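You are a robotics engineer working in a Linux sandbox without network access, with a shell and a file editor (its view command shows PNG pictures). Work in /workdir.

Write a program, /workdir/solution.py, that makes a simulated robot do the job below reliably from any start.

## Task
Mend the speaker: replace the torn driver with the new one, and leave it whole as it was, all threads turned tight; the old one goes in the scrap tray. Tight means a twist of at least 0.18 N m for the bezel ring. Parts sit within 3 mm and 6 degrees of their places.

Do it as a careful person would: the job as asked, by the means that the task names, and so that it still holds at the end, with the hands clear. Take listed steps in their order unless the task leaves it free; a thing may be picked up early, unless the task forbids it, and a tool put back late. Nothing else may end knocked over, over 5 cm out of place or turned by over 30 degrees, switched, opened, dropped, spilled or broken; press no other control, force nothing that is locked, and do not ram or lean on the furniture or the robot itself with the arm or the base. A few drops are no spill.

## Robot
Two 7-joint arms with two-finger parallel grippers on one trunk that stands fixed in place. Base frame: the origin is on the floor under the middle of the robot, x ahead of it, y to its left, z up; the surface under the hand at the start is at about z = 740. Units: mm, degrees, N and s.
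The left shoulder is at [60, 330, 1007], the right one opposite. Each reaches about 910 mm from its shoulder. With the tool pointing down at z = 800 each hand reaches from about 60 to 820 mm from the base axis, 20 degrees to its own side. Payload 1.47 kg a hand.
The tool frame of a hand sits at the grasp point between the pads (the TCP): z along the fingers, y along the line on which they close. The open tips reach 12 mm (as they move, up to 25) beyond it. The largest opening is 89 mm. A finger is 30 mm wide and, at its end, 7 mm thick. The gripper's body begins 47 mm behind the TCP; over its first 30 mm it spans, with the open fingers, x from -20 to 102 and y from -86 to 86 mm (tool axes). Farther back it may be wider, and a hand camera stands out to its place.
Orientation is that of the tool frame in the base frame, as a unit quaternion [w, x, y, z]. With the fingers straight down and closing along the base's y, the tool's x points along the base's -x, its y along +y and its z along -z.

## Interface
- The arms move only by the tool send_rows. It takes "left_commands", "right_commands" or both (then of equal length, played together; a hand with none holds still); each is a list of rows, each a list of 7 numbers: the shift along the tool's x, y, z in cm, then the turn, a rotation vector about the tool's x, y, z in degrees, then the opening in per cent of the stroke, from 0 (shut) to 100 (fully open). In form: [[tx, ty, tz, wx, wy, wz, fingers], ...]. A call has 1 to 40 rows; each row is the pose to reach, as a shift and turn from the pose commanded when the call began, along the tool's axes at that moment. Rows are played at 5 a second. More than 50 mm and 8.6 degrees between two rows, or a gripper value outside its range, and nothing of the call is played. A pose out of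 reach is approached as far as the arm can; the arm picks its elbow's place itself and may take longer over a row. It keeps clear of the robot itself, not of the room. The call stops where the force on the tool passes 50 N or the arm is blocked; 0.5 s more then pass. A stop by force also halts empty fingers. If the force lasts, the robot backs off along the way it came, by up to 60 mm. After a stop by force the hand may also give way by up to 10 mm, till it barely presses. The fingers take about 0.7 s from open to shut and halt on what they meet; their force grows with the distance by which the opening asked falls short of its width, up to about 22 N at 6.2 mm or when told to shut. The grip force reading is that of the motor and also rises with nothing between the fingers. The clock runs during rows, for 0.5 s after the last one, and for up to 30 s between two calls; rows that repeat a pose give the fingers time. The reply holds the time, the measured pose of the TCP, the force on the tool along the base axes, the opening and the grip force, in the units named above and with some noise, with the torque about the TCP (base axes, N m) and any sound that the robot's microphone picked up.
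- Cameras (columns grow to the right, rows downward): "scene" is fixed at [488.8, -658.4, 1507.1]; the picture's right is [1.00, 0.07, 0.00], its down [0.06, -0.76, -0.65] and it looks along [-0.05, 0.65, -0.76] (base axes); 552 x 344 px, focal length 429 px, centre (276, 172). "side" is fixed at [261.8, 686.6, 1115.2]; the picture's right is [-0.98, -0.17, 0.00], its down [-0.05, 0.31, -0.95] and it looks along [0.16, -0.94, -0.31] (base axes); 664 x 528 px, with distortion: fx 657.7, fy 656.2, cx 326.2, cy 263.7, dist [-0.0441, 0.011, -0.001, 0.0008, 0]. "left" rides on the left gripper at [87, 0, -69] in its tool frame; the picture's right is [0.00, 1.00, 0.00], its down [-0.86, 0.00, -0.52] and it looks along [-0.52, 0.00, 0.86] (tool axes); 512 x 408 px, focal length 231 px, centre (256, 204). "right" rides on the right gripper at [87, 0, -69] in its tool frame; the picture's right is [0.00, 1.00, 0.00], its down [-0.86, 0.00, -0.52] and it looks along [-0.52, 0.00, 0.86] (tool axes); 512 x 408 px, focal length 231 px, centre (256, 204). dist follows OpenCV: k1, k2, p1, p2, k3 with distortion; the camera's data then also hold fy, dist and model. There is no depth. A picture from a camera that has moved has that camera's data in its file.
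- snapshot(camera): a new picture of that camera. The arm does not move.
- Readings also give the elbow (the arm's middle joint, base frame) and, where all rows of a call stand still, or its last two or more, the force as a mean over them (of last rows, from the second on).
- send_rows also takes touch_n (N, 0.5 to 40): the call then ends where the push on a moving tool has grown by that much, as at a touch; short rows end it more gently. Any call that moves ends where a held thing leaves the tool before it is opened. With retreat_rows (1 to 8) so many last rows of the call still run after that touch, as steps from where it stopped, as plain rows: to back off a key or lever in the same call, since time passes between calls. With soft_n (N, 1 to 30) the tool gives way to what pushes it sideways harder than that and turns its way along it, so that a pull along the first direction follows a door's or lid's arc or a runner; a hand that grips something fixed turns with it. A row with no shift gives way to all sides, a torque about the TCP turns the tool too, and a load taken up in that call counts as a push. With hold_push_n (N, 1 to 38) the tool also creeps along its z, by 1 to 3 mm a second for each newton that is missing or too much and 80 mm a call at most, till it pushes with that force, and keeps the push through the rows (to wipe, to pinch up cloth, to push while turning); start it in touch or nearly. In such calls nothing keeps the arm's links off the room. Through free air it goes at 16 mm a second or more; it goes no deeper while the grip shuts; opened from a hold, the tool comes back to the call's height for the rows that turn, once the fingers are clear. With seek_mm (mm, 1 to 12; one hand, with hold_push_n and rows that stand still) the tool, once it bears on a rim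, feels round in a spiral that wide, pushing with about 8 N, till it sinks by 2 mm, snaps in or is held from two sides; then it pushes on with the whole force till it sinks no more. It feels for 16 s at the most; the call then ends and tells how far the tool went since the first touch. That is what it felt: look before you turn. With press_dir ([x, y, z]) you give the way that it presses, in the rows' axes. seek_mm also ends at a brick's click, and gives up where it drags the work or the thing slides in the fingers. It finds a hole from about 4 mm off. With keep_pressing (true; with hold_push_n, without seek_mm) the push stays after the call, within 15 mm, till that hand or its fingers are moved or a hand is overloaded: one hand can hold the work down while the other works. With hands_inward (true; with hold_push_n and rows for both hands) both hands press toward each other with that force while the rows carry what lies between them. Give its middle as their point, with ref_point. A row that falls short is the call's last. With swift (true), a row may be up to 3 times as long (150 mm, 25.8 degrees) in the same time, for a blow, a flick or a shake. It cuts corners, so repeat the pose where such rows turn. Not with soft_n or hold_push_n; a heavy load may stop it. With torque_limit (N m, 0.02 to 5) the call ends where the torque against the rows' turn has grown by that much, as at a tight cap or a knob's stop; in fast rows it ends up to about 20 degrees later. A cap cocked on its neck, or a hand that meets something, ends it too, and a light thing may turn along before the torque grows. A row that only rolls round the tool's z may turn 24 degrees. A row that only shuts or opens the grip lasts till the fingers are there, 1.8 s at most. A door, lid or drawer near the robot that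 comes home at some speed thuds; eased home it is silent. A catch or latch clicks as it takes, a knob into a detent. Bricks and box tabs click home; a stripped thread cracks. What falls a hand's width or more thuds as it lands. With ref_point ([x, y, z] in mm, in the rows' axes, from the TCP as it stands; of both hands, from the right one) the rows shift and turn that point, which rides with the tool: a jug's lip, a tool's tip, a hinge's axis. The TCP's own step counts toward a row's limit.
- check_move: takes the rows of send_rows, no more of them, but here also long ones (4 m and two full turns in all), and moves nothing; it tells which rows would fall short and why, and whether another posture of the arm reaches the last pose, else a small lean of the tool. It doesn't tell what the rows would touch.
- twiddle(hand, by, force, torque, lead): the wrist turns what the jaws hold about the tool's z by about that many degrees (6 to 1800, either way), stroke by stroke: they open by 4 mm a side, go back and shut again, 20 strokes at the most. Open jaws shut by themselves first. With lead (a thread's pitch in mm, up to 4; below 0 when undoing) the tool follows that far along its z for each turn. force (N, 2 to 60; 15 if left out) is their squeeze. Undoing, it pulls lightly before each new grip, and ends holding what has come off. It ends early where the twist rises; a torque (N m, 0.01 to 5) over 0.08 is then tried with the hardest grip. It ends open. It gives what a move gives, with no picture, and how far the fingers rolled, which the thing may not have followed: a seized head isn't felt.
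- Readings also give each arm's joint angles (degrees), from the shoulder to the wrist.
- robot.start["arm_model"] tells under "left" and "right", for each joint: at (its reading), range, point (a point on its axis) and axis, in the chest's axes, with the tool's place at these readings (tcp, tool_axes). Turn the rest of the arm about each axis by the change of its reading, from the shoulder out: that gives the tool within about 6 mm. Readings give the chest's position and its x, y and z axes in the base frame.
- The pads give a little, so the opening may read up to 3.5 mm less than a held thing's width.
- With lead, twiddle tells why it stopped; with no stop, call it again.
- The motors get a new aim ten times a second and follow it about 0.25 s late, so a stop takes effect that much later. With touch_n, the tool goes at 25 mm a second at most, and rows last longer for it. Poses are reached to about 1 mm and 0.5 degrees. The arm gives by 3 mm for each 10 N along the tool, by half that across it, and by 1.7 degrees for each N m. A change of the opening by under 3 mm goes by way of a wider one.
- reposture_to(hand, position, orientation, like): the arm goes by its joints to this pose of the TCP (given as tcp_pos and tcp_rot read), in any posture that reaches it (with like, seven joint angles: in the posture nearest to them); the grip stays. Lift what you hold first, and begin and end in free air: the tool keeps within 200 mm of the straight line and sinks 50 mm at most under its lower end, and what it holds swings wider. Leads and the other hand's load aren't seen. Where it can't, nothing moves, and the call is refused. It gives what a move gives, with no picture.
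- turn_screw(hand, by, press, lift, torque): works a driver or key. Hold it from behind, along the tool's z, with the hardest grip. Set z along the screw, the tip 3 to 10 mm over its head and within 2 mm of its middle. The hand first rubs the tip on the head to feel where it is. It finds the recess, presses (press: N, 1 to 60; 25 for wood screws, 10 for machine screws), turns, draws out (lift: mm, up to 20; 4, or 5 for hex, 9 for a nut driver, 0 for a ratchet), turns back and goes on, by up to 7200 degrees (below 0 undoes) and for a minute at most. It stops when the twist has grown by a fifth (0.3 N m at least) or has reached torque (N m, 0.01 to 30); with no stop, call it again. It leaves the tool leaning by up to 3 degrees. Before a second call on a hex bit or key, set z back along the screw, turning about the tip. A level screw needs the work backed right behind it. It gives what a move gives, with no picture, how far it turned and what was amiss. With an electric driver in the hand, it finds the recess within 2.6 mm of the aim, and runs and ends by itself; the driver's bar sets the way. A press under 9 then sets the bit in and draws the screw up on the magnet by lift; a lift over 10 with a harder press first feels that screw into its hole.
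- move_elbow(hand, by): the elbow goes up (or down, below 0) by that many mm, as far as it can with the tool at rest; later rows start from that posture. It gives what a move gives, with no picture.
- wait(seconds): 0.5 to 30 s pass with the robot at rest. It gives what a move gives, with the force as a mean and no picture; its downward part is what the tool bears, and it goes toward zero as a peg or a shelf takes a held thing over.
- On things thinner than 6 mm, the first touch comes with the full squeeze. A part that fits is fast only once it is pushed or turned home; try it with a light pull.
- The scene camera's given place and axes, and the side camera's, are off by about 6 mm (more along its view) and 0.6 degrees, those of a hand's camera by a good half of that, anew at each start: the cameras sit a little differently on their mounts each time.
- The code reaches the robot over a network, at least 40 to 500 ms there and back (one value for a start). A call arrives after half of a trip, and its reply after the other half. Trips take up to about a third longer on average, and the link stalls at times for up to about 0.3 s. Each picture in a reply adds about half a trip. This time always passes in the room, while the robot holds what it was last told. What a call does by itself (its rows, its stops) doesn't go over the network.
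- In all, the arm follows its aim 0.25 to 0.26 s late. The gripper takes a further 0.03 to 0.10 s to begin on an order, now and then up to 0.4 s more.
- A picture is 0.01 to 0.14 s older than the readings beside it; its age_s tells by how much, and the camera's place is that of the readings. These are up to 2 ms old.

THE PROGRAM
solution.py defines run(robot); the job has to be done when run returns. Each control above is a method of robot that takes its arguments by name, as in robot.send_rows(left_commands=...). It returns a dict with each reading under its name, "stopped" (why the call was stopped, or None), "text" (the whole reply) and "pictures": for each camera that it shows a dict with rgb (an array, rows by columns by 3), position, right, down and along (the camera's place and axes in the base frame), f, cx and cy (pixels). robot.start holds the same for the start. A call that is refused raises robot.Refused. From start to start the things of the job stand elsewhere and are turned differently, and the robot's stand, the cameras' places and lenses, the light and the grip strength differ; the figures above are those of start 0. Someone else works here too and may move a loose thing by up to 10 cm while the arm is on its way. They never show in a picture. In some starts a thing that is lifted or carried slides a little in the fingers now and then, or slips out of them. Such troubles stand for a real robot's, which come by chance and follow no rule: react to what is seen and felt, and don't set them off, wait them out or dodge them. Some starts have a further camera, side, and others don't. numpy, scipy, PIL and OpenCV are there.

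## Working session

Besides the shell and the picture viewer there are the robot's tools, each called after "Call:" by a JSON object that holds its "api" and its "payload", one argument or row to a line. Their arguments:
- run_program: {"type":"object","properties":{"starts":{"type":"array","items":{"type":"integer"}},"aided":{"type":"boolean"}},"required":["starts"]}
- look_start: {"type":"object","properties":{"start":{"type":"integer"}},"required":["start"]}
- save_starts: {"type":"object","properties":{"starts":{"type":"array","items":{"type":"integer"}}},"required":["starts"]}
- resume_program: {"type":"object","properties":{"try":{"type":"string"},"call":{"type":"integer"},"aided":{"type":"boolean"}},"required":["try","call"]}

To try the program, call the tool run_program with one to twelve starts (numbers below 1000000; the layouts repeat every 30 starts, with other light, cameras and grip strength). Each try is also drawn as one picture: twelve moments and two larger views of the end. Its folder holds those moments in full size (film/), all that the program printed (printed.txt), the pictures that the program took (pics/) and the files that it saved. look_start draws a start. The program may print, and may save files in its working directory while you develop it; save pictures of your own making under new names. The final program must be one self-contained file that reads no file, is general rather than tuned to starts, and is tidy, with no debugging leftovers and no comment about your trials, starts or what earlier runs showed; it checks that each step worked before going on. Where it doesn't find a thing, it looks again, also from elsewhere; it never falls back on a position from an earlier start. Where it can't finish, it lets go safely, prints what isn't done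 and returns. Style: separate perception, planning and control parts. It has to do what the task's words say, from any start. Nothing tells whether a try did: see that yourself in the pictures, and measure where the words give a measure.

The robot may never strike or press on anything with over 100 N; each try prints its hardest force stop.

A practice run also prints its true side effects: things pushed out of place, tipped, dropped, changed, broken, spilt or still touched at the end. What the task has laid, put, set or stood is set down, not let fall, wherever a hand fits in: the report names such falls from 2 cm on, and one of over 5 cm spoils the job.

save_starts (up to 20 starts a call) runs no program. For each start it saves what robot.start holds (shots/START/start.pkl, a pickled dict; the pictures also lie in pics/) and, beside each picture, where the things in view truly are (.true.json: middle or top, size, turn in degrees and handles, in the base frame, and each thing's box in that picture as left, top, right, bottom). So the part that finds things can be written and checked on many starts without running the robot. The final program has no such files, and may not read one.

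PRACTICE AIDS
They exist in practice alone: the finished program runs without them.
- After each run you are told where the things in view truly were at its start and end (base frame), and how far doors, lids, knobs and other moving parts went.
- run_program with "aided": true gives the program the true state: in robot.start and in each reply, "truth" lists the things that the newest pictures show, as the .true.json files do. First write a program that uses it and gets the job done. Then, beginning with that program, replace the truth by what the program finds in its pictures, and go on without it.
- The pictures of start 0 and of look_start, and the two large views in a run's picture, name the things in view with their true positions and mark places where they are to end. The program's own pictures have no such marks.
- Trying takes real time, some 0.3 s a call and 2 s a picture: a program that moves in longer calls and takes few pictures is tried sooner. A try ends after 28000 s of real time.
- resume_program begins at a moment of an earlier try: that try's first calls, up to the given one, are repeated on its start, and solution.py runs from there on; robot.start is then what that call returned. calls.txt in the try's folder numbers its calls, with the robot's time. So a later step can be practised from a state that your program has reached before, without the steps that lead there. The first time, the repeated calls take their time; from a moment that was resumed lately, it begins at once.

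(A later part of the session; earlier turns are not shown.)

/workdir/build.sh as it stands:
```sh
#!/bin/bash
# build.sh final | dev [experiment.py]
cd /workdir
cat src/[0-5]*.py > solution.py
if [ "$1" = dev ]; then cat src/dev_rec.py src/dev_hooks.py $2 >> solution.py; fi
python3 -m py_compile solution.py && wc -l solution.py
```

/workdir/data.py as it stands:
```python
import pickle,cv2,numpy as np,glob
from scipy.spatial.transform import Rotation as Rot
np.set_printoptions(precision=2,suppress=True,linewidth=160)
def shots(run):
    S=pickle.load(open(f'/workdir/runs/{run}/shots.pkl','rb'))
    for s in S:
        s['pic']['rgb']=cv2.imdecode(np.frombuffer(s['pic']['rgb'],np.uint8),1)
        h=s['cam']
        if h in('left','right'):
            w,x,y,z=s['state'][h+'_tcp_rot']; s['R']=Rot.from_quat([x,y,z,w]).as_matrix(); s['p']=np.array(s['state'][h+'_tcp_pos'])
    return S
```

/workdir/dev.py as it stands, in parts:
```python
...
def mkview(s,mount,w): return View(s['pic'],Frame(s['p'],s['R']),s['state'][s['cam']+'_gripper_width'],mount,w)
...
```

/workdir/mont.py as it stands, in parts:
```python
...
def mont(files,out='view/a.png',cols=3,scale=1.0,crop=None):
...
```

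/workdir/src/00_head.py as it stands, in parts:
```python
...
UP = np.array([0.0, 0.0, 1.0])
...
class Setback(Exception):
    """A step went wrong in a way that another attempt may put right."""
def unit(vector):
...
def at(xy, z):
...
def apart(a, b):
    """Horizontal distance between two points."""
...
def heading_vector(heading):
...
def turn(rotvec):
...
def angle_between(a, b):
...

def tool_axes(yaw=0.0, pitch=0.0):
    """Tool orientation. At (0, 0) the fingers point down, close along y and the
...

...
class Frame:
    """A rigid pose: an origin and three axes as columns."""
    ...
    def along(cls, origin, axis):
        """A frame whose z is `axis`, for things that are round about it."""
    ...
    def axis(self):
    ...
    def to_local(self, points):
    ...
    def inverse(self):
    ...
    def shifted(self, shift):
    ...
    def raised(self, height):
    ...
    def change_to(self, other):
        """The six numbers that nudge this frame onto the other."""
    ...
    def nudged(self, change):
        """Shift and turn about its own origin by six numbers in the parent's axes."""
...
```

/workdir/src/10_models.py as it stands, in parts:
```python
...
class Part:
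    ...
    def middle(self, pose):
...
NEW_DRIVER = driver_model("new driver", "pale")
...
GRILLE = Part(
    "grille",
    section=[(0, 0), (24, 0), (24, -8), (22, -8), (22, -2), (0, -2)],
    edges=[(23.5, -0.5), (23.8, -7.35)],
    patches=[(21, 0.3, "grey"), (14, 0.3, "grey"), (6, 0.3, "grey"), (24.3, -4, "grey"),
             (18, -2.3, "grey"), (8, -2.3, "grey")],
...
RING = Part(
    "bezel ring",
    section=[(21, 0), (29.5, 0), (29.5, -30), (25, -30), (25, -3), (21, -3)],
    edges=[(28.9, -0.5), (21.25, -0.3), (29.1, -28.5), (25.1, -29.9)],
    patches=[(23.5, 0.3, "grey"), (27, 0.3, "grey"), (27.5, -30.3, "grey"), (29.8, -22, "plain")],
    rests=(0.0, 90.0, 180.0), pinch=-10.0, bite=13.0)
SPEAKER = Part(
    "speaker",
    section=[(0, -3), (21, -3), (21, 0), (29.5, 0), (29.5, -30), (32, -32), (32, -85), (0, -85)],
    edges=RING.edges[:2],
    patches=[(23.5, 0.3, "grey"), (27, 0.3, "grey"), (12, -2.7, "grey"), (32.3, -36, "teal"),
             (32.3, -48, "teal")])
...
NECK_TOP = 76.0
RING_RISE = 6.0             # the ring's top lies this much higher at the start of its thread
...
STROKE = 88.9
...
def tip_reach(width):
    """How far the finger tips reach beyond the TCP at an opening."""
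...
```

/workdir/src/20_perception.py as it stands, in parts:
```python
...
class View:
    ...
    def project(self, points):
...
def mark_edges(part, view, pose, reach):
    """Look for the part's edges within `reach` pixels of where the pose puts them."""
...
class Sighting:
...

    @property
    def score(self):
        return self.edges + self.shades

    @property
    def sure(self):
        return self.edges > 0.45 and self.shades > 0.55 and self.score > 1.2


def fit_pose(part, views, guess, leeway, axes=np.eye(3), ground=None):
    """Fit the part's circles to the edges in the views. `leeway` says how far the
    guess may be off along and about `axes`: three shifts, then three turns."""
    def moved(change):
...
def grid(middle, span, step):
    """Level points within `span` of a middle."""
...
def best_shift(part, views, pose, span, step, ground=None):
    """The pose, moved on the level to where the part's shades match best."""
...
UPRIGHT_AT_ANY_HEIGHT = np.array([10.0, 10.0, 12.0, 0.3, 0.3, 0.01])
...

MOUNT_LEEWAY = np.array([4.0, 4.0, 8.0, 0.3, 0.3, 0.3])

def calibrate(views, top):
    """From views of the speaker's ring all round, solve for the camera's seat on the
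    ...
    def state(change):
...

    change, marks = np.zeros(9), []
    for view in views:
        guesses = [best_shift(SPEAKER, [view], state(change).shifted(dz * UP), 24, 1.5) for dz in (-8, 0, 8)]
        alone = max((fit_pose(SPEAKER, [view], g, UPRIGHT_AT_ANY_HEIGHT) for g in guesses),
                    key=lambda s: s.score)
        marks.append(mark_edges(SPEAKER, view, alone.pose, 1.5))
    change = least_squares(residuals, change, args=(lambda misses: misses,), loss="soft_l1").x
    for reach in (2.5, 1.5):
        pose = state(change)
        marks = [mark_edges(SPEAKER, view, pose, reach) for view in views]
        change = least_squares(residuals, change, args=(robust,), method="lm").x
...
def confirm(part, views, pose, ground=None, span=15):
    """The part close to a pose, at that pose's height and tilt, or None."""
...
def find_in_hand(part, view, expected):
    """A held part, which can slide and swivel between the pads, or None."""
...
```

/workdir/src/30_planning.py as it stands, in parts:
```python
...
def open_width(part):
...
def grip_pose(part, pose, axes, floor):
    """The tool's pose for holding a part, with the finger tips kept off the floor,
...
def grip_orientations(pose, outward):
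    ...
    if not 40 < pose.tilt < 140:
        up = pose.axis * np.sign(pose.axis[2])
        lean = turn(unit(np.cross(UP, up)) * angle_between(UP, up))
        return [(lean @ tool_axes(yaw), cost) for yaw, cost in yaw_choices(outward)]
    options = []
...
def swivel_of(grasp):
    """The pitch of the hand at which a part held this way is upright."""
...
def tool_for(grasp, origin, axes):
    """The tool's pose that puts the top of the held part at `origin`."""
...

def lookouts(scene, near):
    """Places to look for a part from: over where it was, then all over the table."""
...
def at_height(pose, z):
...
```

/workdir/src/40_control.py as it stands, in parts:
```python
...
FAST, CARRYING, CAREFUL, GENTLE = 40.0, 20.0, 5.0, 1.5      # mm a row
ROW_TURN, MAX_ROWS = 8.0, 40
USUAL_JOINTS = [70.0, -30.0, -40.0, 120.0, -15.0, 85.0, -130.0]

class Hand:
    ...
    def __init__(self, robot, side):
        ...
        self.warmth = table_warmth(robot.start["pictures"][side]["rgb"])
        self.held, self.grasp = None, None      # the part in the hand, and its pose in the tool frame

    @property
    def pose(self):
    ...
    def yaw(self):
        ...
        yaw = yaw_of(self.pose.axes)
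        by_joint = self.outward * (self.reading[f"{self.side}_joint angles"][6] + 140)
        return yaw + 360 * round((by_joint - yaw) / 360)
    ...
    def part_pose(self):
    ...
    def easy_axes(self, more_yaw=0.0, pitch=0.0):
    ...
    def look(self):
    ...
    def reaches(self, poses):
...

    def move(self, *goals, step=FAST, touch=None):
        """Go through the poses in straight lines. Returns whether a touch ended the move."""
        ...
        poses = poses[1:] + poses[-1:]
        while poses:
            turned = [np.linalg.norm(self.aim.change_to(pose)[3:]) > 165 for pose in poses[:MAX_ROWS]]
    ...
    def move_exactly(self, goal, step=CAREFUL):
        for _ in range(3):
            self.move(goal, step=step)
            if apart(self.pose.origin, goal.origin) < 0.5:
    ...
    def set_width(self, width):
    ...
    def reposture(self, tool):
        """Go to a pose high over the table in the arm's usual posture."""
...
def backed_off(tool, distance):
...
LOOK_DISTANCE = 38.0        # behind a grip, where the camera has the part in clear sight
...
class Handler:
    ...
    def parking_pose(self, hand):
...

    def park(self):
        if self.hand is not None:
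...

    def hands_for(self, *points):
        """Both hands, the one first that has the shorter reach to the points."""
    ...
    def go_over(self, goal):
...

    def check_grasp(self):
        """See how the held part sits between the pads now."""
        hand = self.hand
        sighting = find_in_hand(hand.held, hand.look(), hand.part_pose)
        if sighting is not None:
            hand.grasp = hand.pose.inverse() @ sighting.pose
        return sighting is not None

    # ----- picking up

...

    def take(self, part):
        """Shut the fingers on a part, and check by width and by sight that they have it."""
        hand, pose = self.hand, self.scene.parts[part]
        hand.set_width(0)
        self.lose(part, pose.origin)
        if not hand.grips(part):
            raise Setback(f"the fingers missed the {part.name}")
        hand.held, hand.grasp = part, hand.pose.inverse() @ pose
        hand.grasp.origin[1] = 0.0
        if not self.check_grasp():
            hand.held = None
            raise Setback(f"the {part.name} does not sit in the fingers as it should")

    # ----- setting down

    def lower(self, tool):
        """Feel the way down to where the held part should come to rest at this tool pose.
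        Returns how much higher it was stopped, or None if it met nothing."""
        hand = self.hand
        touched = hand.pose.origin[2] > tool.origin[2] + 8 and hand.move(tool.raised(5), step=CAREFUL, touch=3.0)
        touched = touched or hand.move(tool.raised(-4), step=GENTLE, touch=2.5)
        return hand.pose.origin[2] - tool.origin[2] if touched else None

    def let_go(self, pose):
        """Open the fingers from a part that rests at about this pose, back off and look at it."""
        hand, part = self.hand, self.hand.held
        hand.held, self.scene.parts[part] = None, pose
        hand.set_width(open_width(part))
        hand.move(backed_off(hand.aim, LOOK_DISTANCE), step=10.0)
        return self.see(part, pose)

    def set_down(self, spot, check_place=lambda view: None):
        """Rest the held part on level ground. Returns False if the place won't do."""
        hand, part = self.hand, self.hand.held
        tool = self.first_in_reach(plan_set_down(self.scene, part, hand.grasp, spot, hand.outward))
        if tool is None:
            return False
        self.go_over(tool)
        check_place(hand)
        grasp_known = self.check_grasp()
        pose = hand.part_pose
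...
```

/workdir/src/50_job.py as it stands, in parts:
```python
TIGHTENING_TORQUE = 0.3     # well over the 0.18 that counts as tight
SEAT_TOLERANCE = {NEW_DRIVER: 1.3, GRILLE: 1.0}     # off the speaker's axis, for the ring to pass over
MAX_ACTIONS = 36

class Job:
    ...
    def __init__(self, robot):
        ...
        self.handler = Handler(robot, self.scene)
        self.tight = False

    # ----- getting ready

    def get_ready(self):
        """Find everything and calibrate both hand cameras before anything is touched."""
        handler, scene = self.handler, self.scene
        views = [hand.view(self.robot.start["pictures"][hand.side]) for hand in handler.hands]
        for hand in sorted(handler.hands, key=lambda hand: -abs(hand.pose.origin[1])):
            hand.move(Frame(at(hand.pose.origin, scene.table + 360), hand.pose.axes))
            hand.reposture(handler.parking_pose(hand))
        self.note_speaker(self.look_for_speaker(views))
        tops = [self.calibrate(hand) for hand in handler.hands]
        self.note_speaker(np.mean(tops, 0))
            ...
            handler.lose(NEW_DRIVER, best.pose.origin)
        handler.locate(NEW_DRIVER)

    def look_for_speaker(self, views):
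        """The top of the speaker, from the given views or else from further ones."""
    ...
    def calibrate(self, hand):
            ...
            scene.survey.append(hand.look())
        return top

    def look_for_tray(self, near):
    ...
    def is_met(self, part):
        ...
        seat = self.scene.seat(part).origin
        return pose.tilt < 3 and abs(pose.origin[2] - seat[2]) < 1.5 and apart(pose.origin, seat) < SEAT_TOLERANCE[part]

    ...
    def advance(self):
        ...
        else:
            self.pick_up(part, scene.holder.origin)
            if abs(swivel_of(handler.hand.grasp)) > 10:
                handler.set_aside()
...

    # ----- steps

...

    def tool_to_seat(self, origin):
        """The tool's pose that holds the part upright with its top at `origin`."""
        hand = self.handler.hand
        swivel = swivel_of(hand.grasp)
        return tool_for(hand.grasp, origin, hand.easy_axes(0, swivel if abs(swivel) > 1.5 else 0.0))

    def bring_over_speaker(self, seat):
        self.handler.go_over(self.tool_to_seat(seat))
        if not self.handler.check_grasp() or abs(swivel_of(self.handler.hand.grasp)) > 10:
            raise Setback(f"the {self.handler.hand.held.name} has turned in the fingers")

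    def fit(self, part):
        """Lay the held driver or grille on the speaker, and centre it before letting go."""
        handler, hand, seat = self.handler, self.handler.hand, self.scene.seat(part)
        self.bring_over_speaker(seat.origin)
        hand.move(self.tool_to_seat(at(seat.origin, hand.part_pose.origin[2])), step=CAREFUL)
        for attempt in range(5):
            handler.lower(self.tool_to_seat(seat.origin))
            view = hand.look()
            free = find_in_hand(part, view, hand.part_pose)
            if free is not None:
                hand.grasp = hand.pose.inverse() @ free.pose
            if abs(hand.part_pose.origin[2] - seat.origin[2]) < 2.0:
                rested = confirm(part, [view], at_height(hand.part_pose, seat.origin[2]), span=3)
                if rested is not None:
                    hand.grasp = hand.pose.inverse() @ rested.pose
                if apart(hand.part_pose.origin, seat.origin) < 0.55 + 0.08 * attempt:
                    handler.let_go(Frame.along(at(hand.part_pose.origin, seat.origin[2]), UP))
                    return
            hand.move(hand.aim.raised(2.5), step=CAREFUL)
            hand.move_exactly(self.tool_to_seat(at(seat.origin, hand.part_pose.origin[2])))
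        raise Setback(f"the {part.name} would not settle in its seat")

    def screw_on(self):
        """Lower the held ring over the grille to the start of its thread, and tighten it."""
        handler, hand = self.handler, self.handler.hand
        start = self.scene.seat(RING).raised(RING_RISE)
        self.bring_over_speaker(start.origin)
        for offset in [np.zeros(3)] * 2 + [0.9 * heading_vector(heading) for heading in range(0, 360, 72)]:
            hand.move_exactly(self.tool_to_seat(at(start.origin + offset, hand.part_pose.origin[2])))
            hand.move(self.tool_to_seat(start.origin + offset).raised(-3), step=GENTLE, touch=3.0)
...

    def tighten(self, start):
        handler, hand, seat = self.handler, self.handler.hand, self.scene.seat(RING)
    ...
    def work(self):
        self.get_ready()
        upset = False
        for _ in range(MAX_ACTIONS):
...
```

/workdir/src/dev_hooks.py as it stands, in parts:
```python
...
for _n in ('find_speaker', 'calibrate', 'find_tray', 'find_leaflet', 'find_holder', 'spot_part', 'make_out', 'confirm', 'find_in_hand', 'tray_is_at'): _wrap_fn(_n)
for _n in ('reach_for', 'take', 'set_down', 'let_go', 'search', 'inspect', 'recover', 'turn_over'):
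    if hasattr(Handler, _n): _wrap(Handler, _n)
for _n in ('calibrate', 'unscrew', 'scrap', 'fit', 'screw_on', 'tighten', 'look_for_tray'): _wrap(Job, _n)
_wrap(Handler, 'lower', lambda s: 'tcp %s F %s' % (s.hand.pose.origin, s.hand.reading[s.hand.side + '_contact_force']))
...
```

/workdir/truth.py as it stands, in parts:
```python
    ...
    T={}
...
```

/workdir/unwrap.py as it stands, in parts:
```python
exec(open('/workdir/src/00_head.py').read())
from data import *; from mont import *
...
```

```bash
cd /workdir && cat > ed.py <<'E'
C='src/40_control.py'; P='src/20_perception.py'; J='src/50_job.py'; M='src/10_models.py'; L='src/30_planning.py'; H='src/00_head.py'; D='src/dev_hooks.py'
def sub(f,a,b):
    s=open(f).read(); assert s.count(a)==1,(f,a,s.count(a)); open(f,'w').write(s.replace(a,b))
def between(f,a,b,new):
    """replace from the start of a up to (not including) b"""
    s=open(f).read(); assert s.count(a)==1,(f,a,s.count(a)); i=s.index(a); j=s.index(b,i+1) if b else len(s)
    open(f,'w').write(s[:i]+new+s[j:])
E
python3 - <<'E'
from ed import *
sub(M,'edges=[(28.9, -0.5), (21.25, -0.3), (29.1, -28.5), (25.1, -29.9)]','edges=[(29.2, 0.0), (21.5, -0.1), (29.1, -28.5), (25.1, -29.9)]')
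between(P,'    change, marks = np.zeros(9), []\n','    for reach in (2.5, 1.5):\n        pose = state','''    change, marks = np.zeros(9), []
    for view in views:
        nominal, sight = state(change), unit(top - view.camera.origin)
        guesses = [best_shift(SPEAKER, [view], nominal.shifted(depth * sight), 20, 1.5) for depth in range(-24, 25, 4)]
        alone = max((fit_pose(SPEAKER, [view], guess, UPRIGHT_AT_ANY_HEIGHT) for guess in guesses),
                    key=lambda sighting: sighting.score)
        if alone.sure:
            marks.append(mark_edges(SPEAKER, view, alone.pose, 1.5))
    change = least_squares(residuals, change, args=(lambda misses: misses,), loss="soft_l1").x
''')
E
cat > t7.py <<'E'
from dev import *
import sys,time
for r in sorted(glob.glob('runs/%s_start*'%sys.argv[1])):
    S=shots(r[5:]); 
    for h in ('left','right'):
        A=[s for s in S if s['cam']==h]
        if len(A)<5: continue
        V=[mkview(s,np.zeros(6),s['w']) for s in A[:5]]
        c=np.array(A[0]['truth']['bezel ring']['centre'],float)+15*UP
        t=time.process_time(); m,top,sup=calibrate(V,c+np.random.uniform(-6,6,3)*[1,1,0.3]); print(r[5:],h,m,top-c,round(sup,2),round(time.process_time()-t,1))
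E
python3 t7.py 012
```

```text
012_start0 left [-2.78  1.59  1.67 -0.4   0.22 -0.08] [ 0.35  0.   -0.04] 0.9 3.5
012_start0 right [-2.73  3.58  8.6   0.24  0.09 -0.55] [-0.29  0.41  0.76] 0.88 4.0
012_start10 left [-1.9  -0.01 -3.28  0.23 -0.04 -0.12] [-0.27  0.39  0.25] 0.96 3.2
012_start10 right [ 6.25  1.8   0.13  0.08 -0.52  1.12] [0.45 0.28 0.75] 0.94 3.4
012_start11 left [ 1.47 -1.72  4.4  -0.04 -0.16 -0.5 ] [ 0.21 -0.11  0.71] 0.98 3.5
012_start11 right [ 0.67  0.05 -2.03 -0.07 -0.15 -0.31] [0.11 0.68 1.8 ] 0.94 3.8
012_start12 left [ 0.36  1.23  2.01  0.46  0.22 -0.13] [-0.43  0.02 -0.29] 0.94 3.7
012_start12 right [ 1.76 -0.88  3.46 -0.06 -0.57 -0.02] [0.18 0.16 0.88] 0.96 4.1
012_start13 left [-0.93 -1.93  7.1   0.09 -0.06 -0.15] [ 0.   -0.09 -0.31] 0.94 3.5
012_start2 left [ 2.65  2.63 -3.51 -0.36 -0.07  0.27] [ 0.17 -0.06  0.1 ] 0.98 3.7
012_start2 right [ 2.35 -2.06  5.36 -0.12 -0.35  0.33] [-0.26  0.47  0.69] 0.87 3.3
012_start4 left [-3.91 -0.32  3.92  0.08  0.43 -0.07] [-0.4   0.29  0.13] 0.98 3.1
012_start4 right [ 0.41  1.83  0.88  0.01 -0.12 -0.06] [0.2  0.3  0.73] 0.96 3.4
012_start5 left [-0.7  -0.11 -6.54 -0.32  0.11 -0.1 ] [ 0.34 -0.33  0.05] 0.83 3.8
012_start5 right [ 3.89  1.32  6.18 -0.45  0.53  0.22] [-0.04  0.25  0.65] 0.87 4.0
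012_start6 left [-1.55  3.36  5.08  0.11 -0.02  0.14] [-0.41  0.01  0.06] 0.92 4.2
012_start6 right [  1.22   3.19 -12.96  -0.2    0.32  -0.13] [0.15 0.49 1.25] 0.96 3.7
012_start7 left [-1.16  4.8   0.65  0.21  0.38 -0.14] [-0.15 -0.12 -0.04] 0.98 4.2
012_start7 right [-0.86  0.42  4.77  0.16  0.07 -0.22] [-0.15  0.42  0.99] 0.94 4.3
012_start8 left [-2.48 -1.01  1.43  0.06  0.48 -0.27] [-0.01 -0.05 -0.14] 0.97 4.0
012_start8 right [-2.69  3.09  4.84 -0.31 -0.19 -0.25] [0.39 0.38 0.9 ] 0.94 3.5
012_start9 left [-1.29 -2.38  6.02  0.36  0.35 -0.88] [-0.07  0.45  0.22] 0.94 3.7
012_start9 right [-0.39 -0.78  2.67 -0.    0.82 -0.09] [-0.51  0.07  0.77] 0.94 3.7
```

```bash
cd /workdir && python3 - <<'E'
from ed import *
sub(P,'MOUNT_LEEWAY = np.array([4.0, 4.0, 8.0, 0.3, 0.3, 0.3])','MOUNT_LEEWAY = np.array([5.0, 5.0, 10.0, 0.4, 0.4, 0.4])')
sub(C,'USUAL_JOINTS = [70.0, -30.0, -40.0, 120.0, -15.0, 85.0, -130.0]',
 'USUAL_JOINTS = [78.0, -66.0, -48.0, 118.0, -47.0, 111.0, -127.0]    # elbow out, away from the shoulder\'s dead point')
sub(C,'''        self.held, self.grasp = None, None      # the part in the hand, and its pose in the tool frame
''','''        self.held, self.grasp = None, None      # the part in the hand, and its pose in the tool frame
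        self.grasp_bias = np.zeros(6)           # what the camera gets wrong about that pose
''')
sub(C,'''    @property
    def yaw(self):
''','''    @property
    def joints(self):
        return self.reading[f"{self.side}_joint angles"]

    @property
    def is_wound_up(self):
        """Whether the arm has drifted out of its usual posture."""
        return not -100 < self.joints[1] < -15

    @property
    def yaw(self):
''')
sub(C,'(self.reading[f"{self.side}_joint angles"][6] + 140)','(self.joints[6] + 120)')
between(C,'    def park(self):','    def hands_for','''    def unwind(self, hand):
        """Rise high over the table, and go to the parking place in the usual posture."""
        hand.move(at_height(hand.pose, self.scene.table + 360))
        hand.reposture(self.parking_pose(hand))

    def park(self):
        hand = self.hand
        if hand is not None:
            if hand.is_wound_up or self.first_in_reach([self.parking_pose(hand)]) is None:
                self.unwind(hand)
            else:
                self.travel(self.parking_pose(hand))
            self.hand = None

    def use(self, hand):
        """Make an empty hand the one at work."""
        if hand is not self.hand or hand.is_wound_up:
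            self.park()
            self.hand = hand

''')
between(C,'    def check_grasp(self):','    # ----- picking up','''    def check_grasp(self):
        """See how the held part sits between the pads now."""
        hand = self.hand
        sighting = find_in_hand(hand.held, hand.look(), hand.part_pose)
        if sighting is not None:
            hand.grasp = (hand.pose.inverse() @ sighting.pose).nudged(hand.grasp_bias)
        return sighting is not None

''')
between(C,'    def take(self, part):','    # ----- setting down','''    def take(self, part):
        """Shut the fingers on a part, and check by width and by sight that they have it.
        While it still rests at a known height, the camera's bias can be told as well."""
        hand, pose = self.hand, self.scene.parts[part]
        hand.set_width(0)
        self.lose(part, pose.origin)
        if not hand.grips(part):
            raise Setback(f"the fingers missed the {part.name}")
        view, to_tool = hand.look(), hand.pose.inverse()
        pose = pose.shifted(-hand.pose.to_local(pose.origin)[1] * hand.pose.axes[:, 1])
        free, rested = find_in_hand(part, view, pose), confirm(part, [view], pose, span=3)
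        if free is None:
            raise Setback(f"the {part.name} does not sit in the fingers as it should")
        bias = (to_tool @ free.pose).change_to(to_tool @ (rested or free).pose)
        hand.grasp_bias = bias if np.abs(bias).max() < 2.5 else np.zeros(6)
        hand.held, hand.grasp = part, (to_tool @ free.pose).nudged(hand.grasp_bias)

    def turn_over(self):
        """Pass a part that is held upside down to the other hand, which takes it by its top."""
        giver, part = self.hand, self.hand.held
        taker, = (hand for hand in self.hands if hand is not giver)
        giving, taking = plan_hand_over(self.scene, giver.grasp, giver.outward)
        self.go_over(giving)
        giver.move(giving, step=CARRYING)
        self.check_grasp()
        taker.opening = 100 * open_width(part) / STROKE
        grips = (grip_pose(part, giver.part_pose, axes, self.scene.table)[0] for axes in taking)
        grip = next((grip for grip in grips if taker.reaches(taker.steps([backed_off(grip, 130), grip]))), None)
        if grip is None:
            raise Setback(f"the {taker.side} hand cannot reach the {part.name}")
        try:
            taker.move(backed_off(grip, 130), backed_off(grip, LOOK_DISTANCE), step=CARRYING)
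            view = taker.look()
            guess = max((Sighting(giver.part_pose.shifted(shift @ grip.axes.T), 0, 0) for shift in grid(np.zeros(3), 0, 1.5)),
                        key=lambda s: 0)
            sighting = fit_pose(part, [view], guess.pose, np.array([5.0, 5.0, 3.0, 1.0, 1.0, 1.0]), grip.axes)
            log("hand over", _fmt(sighting), _fmt(giver.part_pose), _true(part), taker.joints, giver.joints)
            pose = sighting.pose if sighting.sure else giver.part_pose
            grip, _ = grip_pose(part, pose, grip.axes, self.scene.table)
            touched = taker.move(grip, step=CAREFUL, touch=6.0)
            taker.set_width(0)
            if touched or not taker.grips(part):
                raise Setback(f"the {taker.side} hand missed the {part.name}")
        except Setback:
            taker.set_width(open_width(part))
            taker.move(backed_off(taker.aim, 100), self.parking_pose(taker))
            raise
        taker.held, taker.grasp, taker.grasp_bias = part, taker.pose.inverse() @ pose, np.zeros(6)
        giver.held, self.hand = None, taker
        giver.set_width(open_width(part))
        giver.move(backed_off(giver.aim, 100), self.parking_pose(giver))
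        taker.move(Frame(taker.aim.origin, taker.easy_axes()), step=CARRYING)
        self.check_grasp()

''')
between(C,'    def move(self, *goals','        while poses:','''    def steps(self, goals, step=FAST):
        """Poses a row apart, in straight lines through the goals."""
        poses = [self.aim]
        for goal in goals:
            start, change = poses[-1], poses[-1].change_to(goal)
            count = int(max(np.linalg.norm(change[:3]) / step, np.linalg.norm(change[3:]) / ROW_TURN)) + 1
            poses += [start.nudged(change * k / count) for k in range(1, count + 1)]
        return poses[1:]

    def move(self, *goals, step=FAST, touch=None):
        """Go through the poses in straight lines. Returns whether a touch ended the move."""
        poses = self.steps(goals, step) + [goals[-1]]
''')
sub(L,'''def lookouts(scene, near):''','''def plan_hand_over(scene, grasp, outward):
    """The pose in which a hand offers a part sideways over the table, and the tool axes
    with which the other hand can take it, its fingers crossed with the first one's."""
    place = np.array([scene.holder.origin[0] - 40, 0.0, scene.table + 220])
    facing = tool_axes(-90 * outward, 90)
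    return tool_for(grasp, place, tool_axes(90 * outward, 90)), [facing @ turn([0, 0, roll * outward]) for roll in (-90, 90)]


def lookouts(scene, near):''')

# ---- job
between(J,'SEAT_TOLERANCE = ','MAX_ACTIONS','')
sub(J,'''        self.tight = False

    # ----- getting ready''','''        self.first_views = [hand.view(robot.start["pictures"][hand.side]) for hand in self.handler.hands]
        self.ready = False      # everything has been found
        self.square = False     # driver and grille are lined up with the speaker's neck
        self.tight = False

    # ----- getting ready''')
between(J,'        views = [hand.view(self.robot.start','        tops = [','''        for hand in sorted(handler.hands, key=lambda hand: -abs(hand.pose.origin[1])):
            handler.unwind(hand)
        handler.hand = None
        self.note_speaker(self.look_for_speaker(self.first_views))
''')
sub(J,'''        handler.locate(NEW_DRIVER)

''','''        self.ready = True

''')
between(J,'        for _ in range(3):\n            views = []','        return top\n','''        tools = [Frame(top + height * UP, hand.easy_axes(more_yaw, pitch)) for height, more_yaw, pitch in
                 ((90, 0, 0), (35, -35, 0), (40, 70, 35), (35, 70, -12), (35, 140, 0))]
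        views = [view for view in map(handler.look_from, tools) if view is not None]
        mount, top, support = calibrate(views, top) if len(views) > 3 else (None, None, 0.0)
        if support < 0.5:
            raise Setback(f"the {hand.side} camera cannot make out the bezel ring")
        hand.mount = mount
        tools = [Frame(top + [-30.0, side_step * hand.outward, 150.0], tool_axes(5 * hand.outward))
                 for side_step in (20, 190)]
        scene.survey += [view for view in map(handler.look_from, tools) if view is not None]
''')
sub(J,'''        return pose.tilt < 3 and abs(pose.origin[2] - seat[2]) < 1.5 and apart(pose.origin, seat) < SEAT_TOLERANCE[part]''',
'''        return self.ready and pose.tilt < 3 and abs(pose.origin[2] - seat[2]) < 1.5 and apart(pose.origin, seat) < 2.5''')
between(J,'''        else:
            self.pick_up(part, scene.holder.origin)''','    # ----- steps','''        elif part is RING and RING not in stack and not self.square:
            self.square_up()
        else:
            self.pick_up(part, scene.holder.origin)
            if abs(swivel_of(handler.hand.grasp)) > 150:
                handler.turn_over()
            if abs(swivel_of(handler.hand.grasp)) > 10:
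                handler.set_aside()
            elif part is RING:
                self.screw_on()
            else:
                self.fit(part)

''')
sub(J,'''        handler, scene = self.handler, self.scene
        lost = [''','''        handler, scene = self.handler, self.scene
        if not self.ready:
            self.get_ready()
            return
        lost = [''')
sub(J,'''        self.get_ready()
        upset = False''','''        upset = False''')
between(J,'    def tool_to_seat(self, origin):','    def tighten(self','''    def tool_to_seat(self, origin):
        """The tool's pose that holds the part upright with its top at `origin`."""
        hand = self.handler.hand
        axes = hand.easy_axes()
        return tool_for(hand.grasp, origin, turn_onto(axes @ hand.grasp.axis, UP) @ axes)

    def centre_over(self, seat):
        hand = self.handler.hand
        hand.move_exactly(self.tool_to_seat(at(seat, hand.part_pose.origin[2])))

    def bring_over_speaker(self, seat):
        handler = self.handler
        handler.go_over(self.tool_to_seat(seat))
        if not handler.check_grasp() or abs(swivel_of(handler.hand.grasp)) > 10:
            raise Setback(f"the {handler.hand.held.name} has turned in the fingers")

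    def fit(self, part):
        """Lay the held driver or grille on the speaker."""
        handler, hand, seat = self.handler, self.handler.hand, self.scene.seat(part).origin
        self.square = False
        self.bring_over_speaker(seat)
        for _ in range(4):
            self.centre_over(seat)
            handler.lower(self.tool_to_seat(seat))
            handler.check_grasp()
            if abs(hand.part_pose.origin[2] - seat[2]) < 2.0 and apart(hand.part_pose.origin, seat) < 1.5:
                handler.let_go(Frame.along(at(hand.part_pose.origin, seat[2]), UP))
                return
            hand.move(hand.aim.raised(2.5), step=CAREFUL)
        raise Setback(f"the {part.name} would not settle in its seat")

    def square_up(self):
        """Line driver and grille up with the speaker's neck, so that the ring passes over
        them: pinch all three together, first from one side and then across."""
        handler, scene = self.handler, self.scene
        handler.use(handler.hands_for(scene.holder.origin)[0])
        hand = handler.hand
        place = scene.holder.origin + (NECK_TOP - 7 + tip_reach(2 * GRILLE.radius)) * UP
        hand.opening = 100 * open_width(GRILLE) / STROKE
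        handler.travel(Frame(place + 45 * UP, hand.easy_axes(90)))
        for more_yaw in (90, 0):
            if hand.move(Frame(place, hand.easy_axes(more_yaw)), step=CAREFUL, touch=6.0):
                handler.lose(GRILLE, place)
                raise Setback("the fingers met something beside the speaker's neck")
            hand.set_width(0)
            log("pinched", hand.width, hand.pose.origin, hand.reading[hand.side + "_contact_force"])
            hand.set_width(open_width(GRILLE))
        hand.move(hand.aim.raised(55), step=10.0)
        self.square = apart(handler.see(GRILLE, scene.seat(GRILLE)).origin, place) < 1.5
        log("squared", _true(NEW_DRIVER))

    def screw_on(self):
        """Lower the held ring over the grille to the start of its thread, and tighten it."""
        handler, hand = self.handler, self.handler.hand
        start = self.scene.seat(RING).raised(RING_RISE)
        self.bring_over_speaker(start.origin)
        for offset in [np.zeros(3)] * 2 + [0.9 * heading_vector(heading) for heading in range(0, 720, 144)]:
            self.centre_over(start.origin + offset)
            hand.move(self.tool_to_seat(start.origin + offset).raised(-3), step=GENTLE, touch=3.0)
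            handler.check_grasp()
            if hand.part_pose.origin[2] < start.origin[2] + 2.0:
                break
            hand.move(hand.aim.raised(3), step=CAREFUL)
        else:
            self.square = False
            raise Setback("the bezel ring would not pass over the grille")
        self.tighten(start)

''')
sub(H,'''def tool_axes(yaw=0.0''','''def turn_onto(a, b):
    """The least turn that takes the first direction onto the second."""
    return turn(unit(np.cross(a, b)) * angle_between(a, b))


def tool_axes(yaw=0.0''')
sub(L,'''        up = pose.axis * np.sign(pose.axis[2])
        lean = turn(unit(np.cross(UP, up)) * angle_between(UP, up))
''','''        lean = turn_onto(UP, pose.axis * np.sign(pose.axis[2]))
''')
sub(D,"'fit', 'screw_on',","'fit', 'square_up', 'screw_on',")
sub(D,"'recover', 'turn_over')","'recover', 'turn_over', 'unwind')")
E
cat > e3.py <<'E'
def dev_run(robot):
    job=Job(robot); H=job.handler; sc=job.scene
    job.get_ready()
    for _ in range(2): job.advance()
    # invert each part by a hand-over, as the turn_over of an upright part
    global grip_pose
    for part in (GRILLE,RING,NEW_DRIVER):
        try:
            job.pick_up(part)
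            H.turn_over()
            log('swivel',swivel_of(H.hand.grasp))
            H.set_aside()
            pose=H.inspect(part,part.middle(sc.parts[part])); log('inspected',_fmt(pose),_true(part))
            job.pick_up(part)
            H.turn_over()
            H.set_aside()
        except Setback as e:
            log(e); H.recover()
    H.park()
E
./build.sh dev e3.py
```

```text
1782 solution.py
```

Call:
{"api": "run_program", "payload": {
  "starts": [13],
  "aided": true
}}

```text
start 13: the program ran to its end; ended at 516 s after 256 calls; force stops 0; side effects: none; picture: runs/014_start13/film.png
truly, at the start (base frame, mm): driver middle [468.0, -70.0, 754.0], turned 149.0 degrees; round grille middle [460.0, 90.0, 828.0], turned -90.0 degrees; bezel ring middle [460.0, 90.0, 820.0], turned -90.0 degrees; torn driver middle [460.0, 90.0, 810.0], turned -90.0 degrees; can scrap top [357.0, 336.0, 744.0], turned -86.0 degrees; scrap tray middle [357.0, 336.0, 752.0], turned -86.0 degrees
truly, at the end (base frame, mm): driver middle [440.0, -148.0, 754.0], turned 153.0 degrees; round grille middle [480.0, 250.0, 744.0], turned 89.0 degrees; bezel ring middle [398.0, 210.0, 755.0], turned -85.0 degrees; torn driver middle [460.0, 90.0, 810.0], turned -90.0 degrees; can scrap top [357.0, 336.0, 744.0], turned -86.0 degrees; spider ring middle [370.0, -450.0, 746.0], turned -90.0 degrees; voice coil middle [360.0, -570.0, 769.0], turned -90.0 degrees; scrap tray middle [357.0, 336.0, 752.0], turned -86.0 degrees; woofer cone middle [530.0, -500.0, 755.0], turned -90.0 degrees
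```

```bash
cd /workdir && grep -v "check_grasp\|spot_part" runs/014_start13/log.txt | cut -c1-260 | awk 'NR<8 || f; /reach_for grille/{n++; if(n==2) f=1}' | head -70
```

```text
[0 0s] unwind left
[2 3s] unwind right
[4 6s]     find_speaker S(F([456.7  91.8 837.8] t0.5 h24) e0.74 s0.88)  0.6s
[4 6s] calibrate left
[22 28s]     calibrate [[-0.8 -1.2  6.6  0.3 -0.1 -0.4] [459.8  90.  835.1] 1.00]  3.4s
[29 40s] calibrate right
[29 40s] unwind left
[98 235s]     confirm S(F([479.  250.  749.2] t0.3 h164) e1.00 s0.92) grille mid [479.  250.  745.2] TRUE [480.0, 251.0, 744.0] t0 0.1s
[100 239s] take grille
[102 240s]     find_in_hand S(F([479.4 250.2 748.7] t0.6 h-156) e0.94 s0.74) grille mid [479.4 250.3 744.7] TRUE [480.0, 250.0, 744.0] t0 0.0s
[102 240s]     confirm S(F([479.1 250.2 748.9] t0.4 h-169) e0.94 s0.74) grille mid [479.2 250.2 744.9] TRUE [480.0, 250.0, 744.0] t0 0.1s
[102 240s] turn_over
[106 249s]     find_in_hand None grille TRUE [421.0, -6.0, 960.0] t90 2.8s
[109 257s] hand over S(F([420.4  -2.2 959.5] t89.1 h89) e0.77 s0.77) F([420.5  -0.9 960.7] t89.5 h90) TRUE [420.0, -6.0, 959.0] t90 [98.7, -108.6, -102.8, 148.4, -42.4, 24.4, -156.3] [109.3, -101.2, -101.6, 148.0, -32.7, 12.4, -73.0]
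[115 270s]     find_in_hand None grille TRUE [421.0, -20.0, 946.0] t180 2.6s
[115 270s] swivel -178.7613218607406
[115 270s] set_down [ 399.7 -209.7  740.5]
[118 277s]     find_in_hand None grille TRUE [400.0, -211.0, 786.0] t179 2.8s
[119 283s]     lower F([ 398.7 -210.3  758.2] t178.8 h160) -> 5.50 tcp [ 399.2 -210.6  763.7] F [-1.2, 0.1, 0.0]
[120 283s]     find_in_hand S(F([ 399.  -210.   747.4] t176.0 h129) e0.76 s0.70) grille mid [ 399.2 -210.3  751.4] TRUE [400.0, -211.0, 750.0] t179 0.0s
[120 283s] let_go F([ 399.7 -209.7  740.5] t180.0 h78)
[123 286s]     confirm S(F([ 399.5 -210.8  741.5] t179.6 h-8) e1.00 s0.84) grille mid [ 399.5 -210.8  745.5] TRUE [400.0, -211.0, 744.0] t180 0.1s
[123 286s] inspect grille [ 399.5 -210.8  745.5]
[138 301s]     make_out S(F([ 399.4 -210.7  748.9] t3.4 h102) e0.86 s0.93) grille mid [ 399.4 -211.   744.9] TRUE [400.0, -211.0, 744.0] t180 0.4s
[138 301s] inspected F([ 399.4 -211.   748.5] t0.0 h0) TRUE [400.0, -211.0, 744.0] t180
[138 301s] reach_for grille
[138 301s] unwind right
[144 311s]     confirm S(F([ 399.2 -210.5  742.1] t179.5 h-8) e1.00 s0.84) grille mid [ 399.2 -210.5  746.1] TRUE [400.0, -211.0, 744.0] t180 0.1s
[146 314s] take grille
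[148 316s]     find_in_hand S(F([ 399.4 -210.1  742.2] t179.8 h51) e0.85 s0.70) grille mid [ 399.4 -210.1  746.2] TRUE [400.0, -210.0, 744.0] t180 0.0s
[148 316s]     confirm S(F([ 399.6 -210.1  742. ] t179.7 h4) e0.85 s0.70) grille mid [ 399.6 -210.1  746. ] TRUE [400.0, -210.0, 744.0] t180 0.1s
[148 316s] turn_over
[152 324s]     find_in_hand None grille TRUE [420.0, -1.0, 961.0] t90 2.7s
[155 332s] hand over S(F([419.    3.4 960.8] t89.7 h91) e0.88 s0.78) F([419.9   0.8 960.9] t90.1 h90) TRUE [420.0, -2.0, 961.0] t90 [99.0, -108.6, -102.7, 148.2, -41.9, 24.0, -156.7] [108.2, -98.8, -100.7, 149.1, -24.0, 12.3, -79.6]
[161 345s]     find_in_hand S(F([420.9  20.1 944. ] t0.4 h-173) e0.96 s0.67) grille mid [420.9  20.1 940. ] TRUE [421.0, 20.0, 939.0] t0 0.0s
[161 345s] set_down [479.7 250.3 740.5]
[164 350s]     find_in_hand S(F([480.1 251.1 784.4] t0.3 h-161) e0.98 s0.72) grille mid [480.1 251.1 780.4] TRUE [480.0, 251.0, 780.0] t1 0.0s
[166 355s]     lower F([480.7 250.4 765.3] t179.8 h-160) -> 0.02 tcp [480.3 250.  765.3] F [0.2, -0.2, 0.1]
[166 355s] let_go F([479.7 250.3 748.5] t0.0 h0)
[169 358s]     confirm S(F([479.1 249.6 748.9] t0.3 h167) e1.00 s0.92) grille mid [479.1 249.6 744.9] TRUE [480.0, 250.0, 744.0] t0 0.1s
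[169 358s] reach_for bezel ring
[174 362s]     confirm S(F([398.1 209.6 769.1] t0.4 h143) e0.97 s1.00) bezel ring mid [398.2 209.5 754.1] TRUE [398.0, 209.0, 755.0] t0 0.1s
[176 366s] take bezel ring
[178 367s]     find_in_hand S(F([398.6 210.1 769. ] t0.7 h158) e0.88 s0.83) bezel ring mid [398.7 210.  754. ] TRUE [398.0, 210.0, 755.0] t0 0.0s
[178 367s]     confirm S(F([398.5 210.1 769. ] t0.7 h156) e0.88 s0.83) bezel ring mid [398.7 210.  754. ] TRUE [398.0, 210.0, 755.0] t0 0.1s
[178 367s] turn_over
[182 376s]     find_in_hand None bezel ring TRUE [421.0, -16.0, 957.0] t93 3.2s
[185 385s] hand over S(F([417.9  -4.5 960. ] t88.4 h90) e0.58 s0.81) F([420.4  -1.1 960.6] t89.6 h90) TRUE [420.0, -16.0, 957.0] t93 [98.1, -106.4, -102.1, 148.9, -37.8, 23.9, -159.4] [115.3, -87.8, -92.9, 147.6, 22.7, 8.1, -114.4]
[191 398s]     find_in_hand S(F([420.3 -28.3 931.4] t178.8 h-88) e0.90 s0.75) bezel ring mid [420.3 -28.  946.4] TRUE [419.0, -28.0, 946.0] t178 3.4s
[191 398s] swivel -179.58998640828875
[191 398s] set_down [ 399.7 -209.7  740.5]
[194 406s]     find_in_hand S(F([ 399.4 -210.5  770.5] t179.6 h-5) e0.74 s0.71) bezel ring mid [ 399.3 -210.5  785.5] TRUE [398.0, -210.0, 786.0] t180 3.3s
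[196 413s]     lower F([ 396.6 -209.1  774.4] t179.6 h160) -> -1.11 tcp [ 395.  -209.7  773.3] F [0.4, 0.6, 0.5]
[196 413s] let_go F([ 399.7 -209.7  740.5] t180.0 h-5)
[199 416s]     confirm S(F([ 397.2 -209.9  740.1] t179.9 h129) e0.80 s0.93) bezel ring mid [ 397.2 -209.9  755.1] TRUE [397.0, -210.0, 755.0] t180 0.1s
[199 416s] inspect bezel ring [ 397.2 -209.9  755.1]
[214 431s]     make_out S(F([ 396.8 -210.3  740.6] t179.8 h-43) e0.83 s0.89) bezel ring mid [ 396.8 -210.2  755.6] TRUE [397.0, -210.0, 755.0] t180 2.8s
[214 431s] inspected F([ 396.8 -210.2  740.5] t180.0 h-43) TRUE [397.0, -210.0, 755.0] t180
[214 431s] reach_for bezel ring
[214 431s] unwind right
[220 444s]     confirm S(F([ 397.3 -210.   740.1] t179.7 h105) e0.79 s0.95) bezel ring mid [ 397.3 -210.   755.1] TRUE [397.0, -210.0, 755.0] t180 0.1s
[222 447s] take bezel ring
[224 448s]     find_in_hand S(F([ 396.6 -210.3  740.5] t179.6 h140) e0.64 s0.70) bezel ring mid [ 396.7 -210.3  755.5] TRUE [397.0, -210.0, 755.0] t180 3.4s
[224 448s]     confirm S(F([ 396.8 -210.3  740.4] t179.7 h129) e0.63 s0.70) bezel ring mid [ 396.8 -210.4  755.4] TRUE [397.0, -210.0, 755.0] t180 0.1s
[224 448s] turn_over
[228 460s]     find_in_hand None bezel ring TRUE [420.0, -15.0, 960.0] t90 3.4s
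[231 469s] hand over S(F([420.1  -0.6 960.5] t90.7 h90) e0.89 s0.83) F([420.   -1.1 960.1] t89.9 h90) TRUE [420.0, -15.0, 961.0] t90 [103.4, -107.0, -102.7, 147.8, -42.2, 19.7, -155.9] [108.1, -98.9, -100.8, 148.8, -23.6, 13.0, -79.8]
[237 482s]     find_in_hand S(F([420.8  -1.8 962.5] t0.7 h-175) e0.90 s0.83) bezel ring mid [421.   -1.8 947.5] TRUE [420.0, -2.0, 948.0] t0 0.0s
[237 482s] set_down [399.7 210.3 740.5]
[240 486s]     find_in_hand S(F([399.7 210.4 804.8] t0.4 h111) e0.75 s0.83) bezel ring mid [399.8 210.3 789.8] TRUE [399.0, 210.0, 791.0] t1 3.1s
```

```bash
cd /workdir && tail -22 runs/014_start13/log.txt | grep -v check_grasp | cut -c1-200; cat > t8.py <<'E'
from dev import *
S=shots('014_start13'); ims=[]
for s in S:
    if s['n'] in (98,102,118,120,123,144,148,161,169) or 123<s['n']<=138:
        t=s['truth'].get('round grille'); v=mkview(s,s['mount'],s['w'])
        c=v.project(np.array(t['centre'],float)); x,y=np.int32(c)
        im=np.pad(s['pic']['rgb'],((90,90),(90,90),(0,0)))[y+15:y+165,x+15:x+165]
        im=cv2.resize(np.clip(im*1.3,0,255).astype(np.uint8),None,fx=2,fy=2,interpolation=cv2.INTER_CUBIC)
        cv2.putText(im,'%d t%s'%(s['n'],t['tilt']),(3,15),0,.5,(255,0,0),1); ims.append(im)
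mont(ims,cols=4)
for s in S:
    if s['n']<60: print(s['n'],s['cam'],s['state'][s['cam']+'_joint angles'])
E
python3 t8.py
```

```text
[214 431s] unwind right
[220 444s]     confirm S(F([ 397.3 -210.   740.1] t179.7 h105) e0.79 s0.95) bezel ring mid [ 397.3 -210.   755.1] TRUE [397.0, -210.0, 755.0] t180 0.1s
[222 447s] take bezel ring
[224 448s]     find_in_hand S(F([ 396.6 -210.3  740.5] t179.6 h140) e0.64 s0.70) bezel ring mid [ 396.7 -210.3  755.5] TRUE [397.0, -210.0, 755.0] t180 3.4s
[224 448s]     confirm S(F([ 396.8 -210.3  740.4] t179.7 h129) e0.63 s0.70) bezel ring mid [ 396.8 -210.4  755.4] TRUE [397.0, -210.0, 755.0] t180 0.1s
[224 448s] turn_over
[228 460s]     find_in_hand None bezel ring TRUE [420.0, -15.0, 960.0] t90 3.4s
[231 469s] hand over S(F([420.1  -0.6 960.5] t90.7 h90) e0.89 s0.83) F([420.   -1.1 960.1] t89.9 h90) TRUE [420.0, -15.0, 961.0] t90 [103.4, -107.0, -102.7, 147.8, -42.2, 19.7, -155.9] [108.1, -98.9, 
[237 482s]     find_in_hand S(F([420.8  -1.8 962.5] t0.7 h-175) e0.90 s0.83) bezel ring mid [421.   -1.8 947.5] TRUE [420.0, -2.0, 948.0] t0 0.0s
[237 482s] set_down [399.7 210.3 740.5]
[240 486s]     find_in_hand S(F([399.7 210.4 804.8] t0.4 h111) e0.75 s0.83) bezel ring mid [399.8 210.3 789.8] TRUE [399.0, 210.0, 791.0] t1 3.1s
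[242 494s]     lower F([399.1 210.  779.9] t179.5 h-160) -> -1.59 tcp [398.2 210.2 778.3] F [0.0, 1.0, 0.4]
[242 494s] let_go F([399.7 210.3 770.5] t0.0 h0)
[245 496s]     confirm S(F([397.4 210.2 770. ] t0.3 h158) e0.96 s0.97) bezel ring mid [397.5 210.1 755. ] TRUE [398.0, 210.0, 755.0] t0 0.1s
[245 496s] reach_for new driver
[250 502s]     confirm None new driver TRUE [440.0, -148.0, 754.0] t0 0.0s
[250 502s]   !! reach_for Setback('the new driver is not where it was')
[250 502s] the new driver is not where it was
[250 502s] recover
7 left [130.7, -45.3, -84.5, 118.9, -47.6, 73.8, -94.4]
11 left [134.2, -54.9, -88.5, 122.1, -58.5, 73.4, -123.2]
15 left [111.8, -51.4, -92.1, 138.6, -34.6, 32.6, -47.9]
19 left [151.2, -27.7, -108.8, 117.6, -38.6, 67.6, -28.4]
22 left [145.4, -15.2, -112.3, 126.1, -18.4, 49.7, 24.6]
26 left [154.5, 13.8, -127.9, 122.5, 12.1, 66.6, -154.1]
29 left [160.2, 21.2, -155.6, 133.1, 9.6, 66.8, -175.6]
34 right [174.7, -48.4, -105.4, 91.0, -47.6, 78.2, -84.9]
38 right [173.7, -57.0, -104.1, 93.9, -56.7, 76.2, -116.0]
42 right [152.3, -47.9, -107.8, 120.9, -38.0, 24.5, -28.4]
47 right [175.0, -50.9, -109.5, 95.4, -50.7, 71.4, 56.8]
51 right [168.3, -60.9, -81.7, 91.4, -60.5, 96.5, -91.4]
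54 right [134.9, -68.4, -66.2, 116.2, -59.8, 100.1, -96.6]
```

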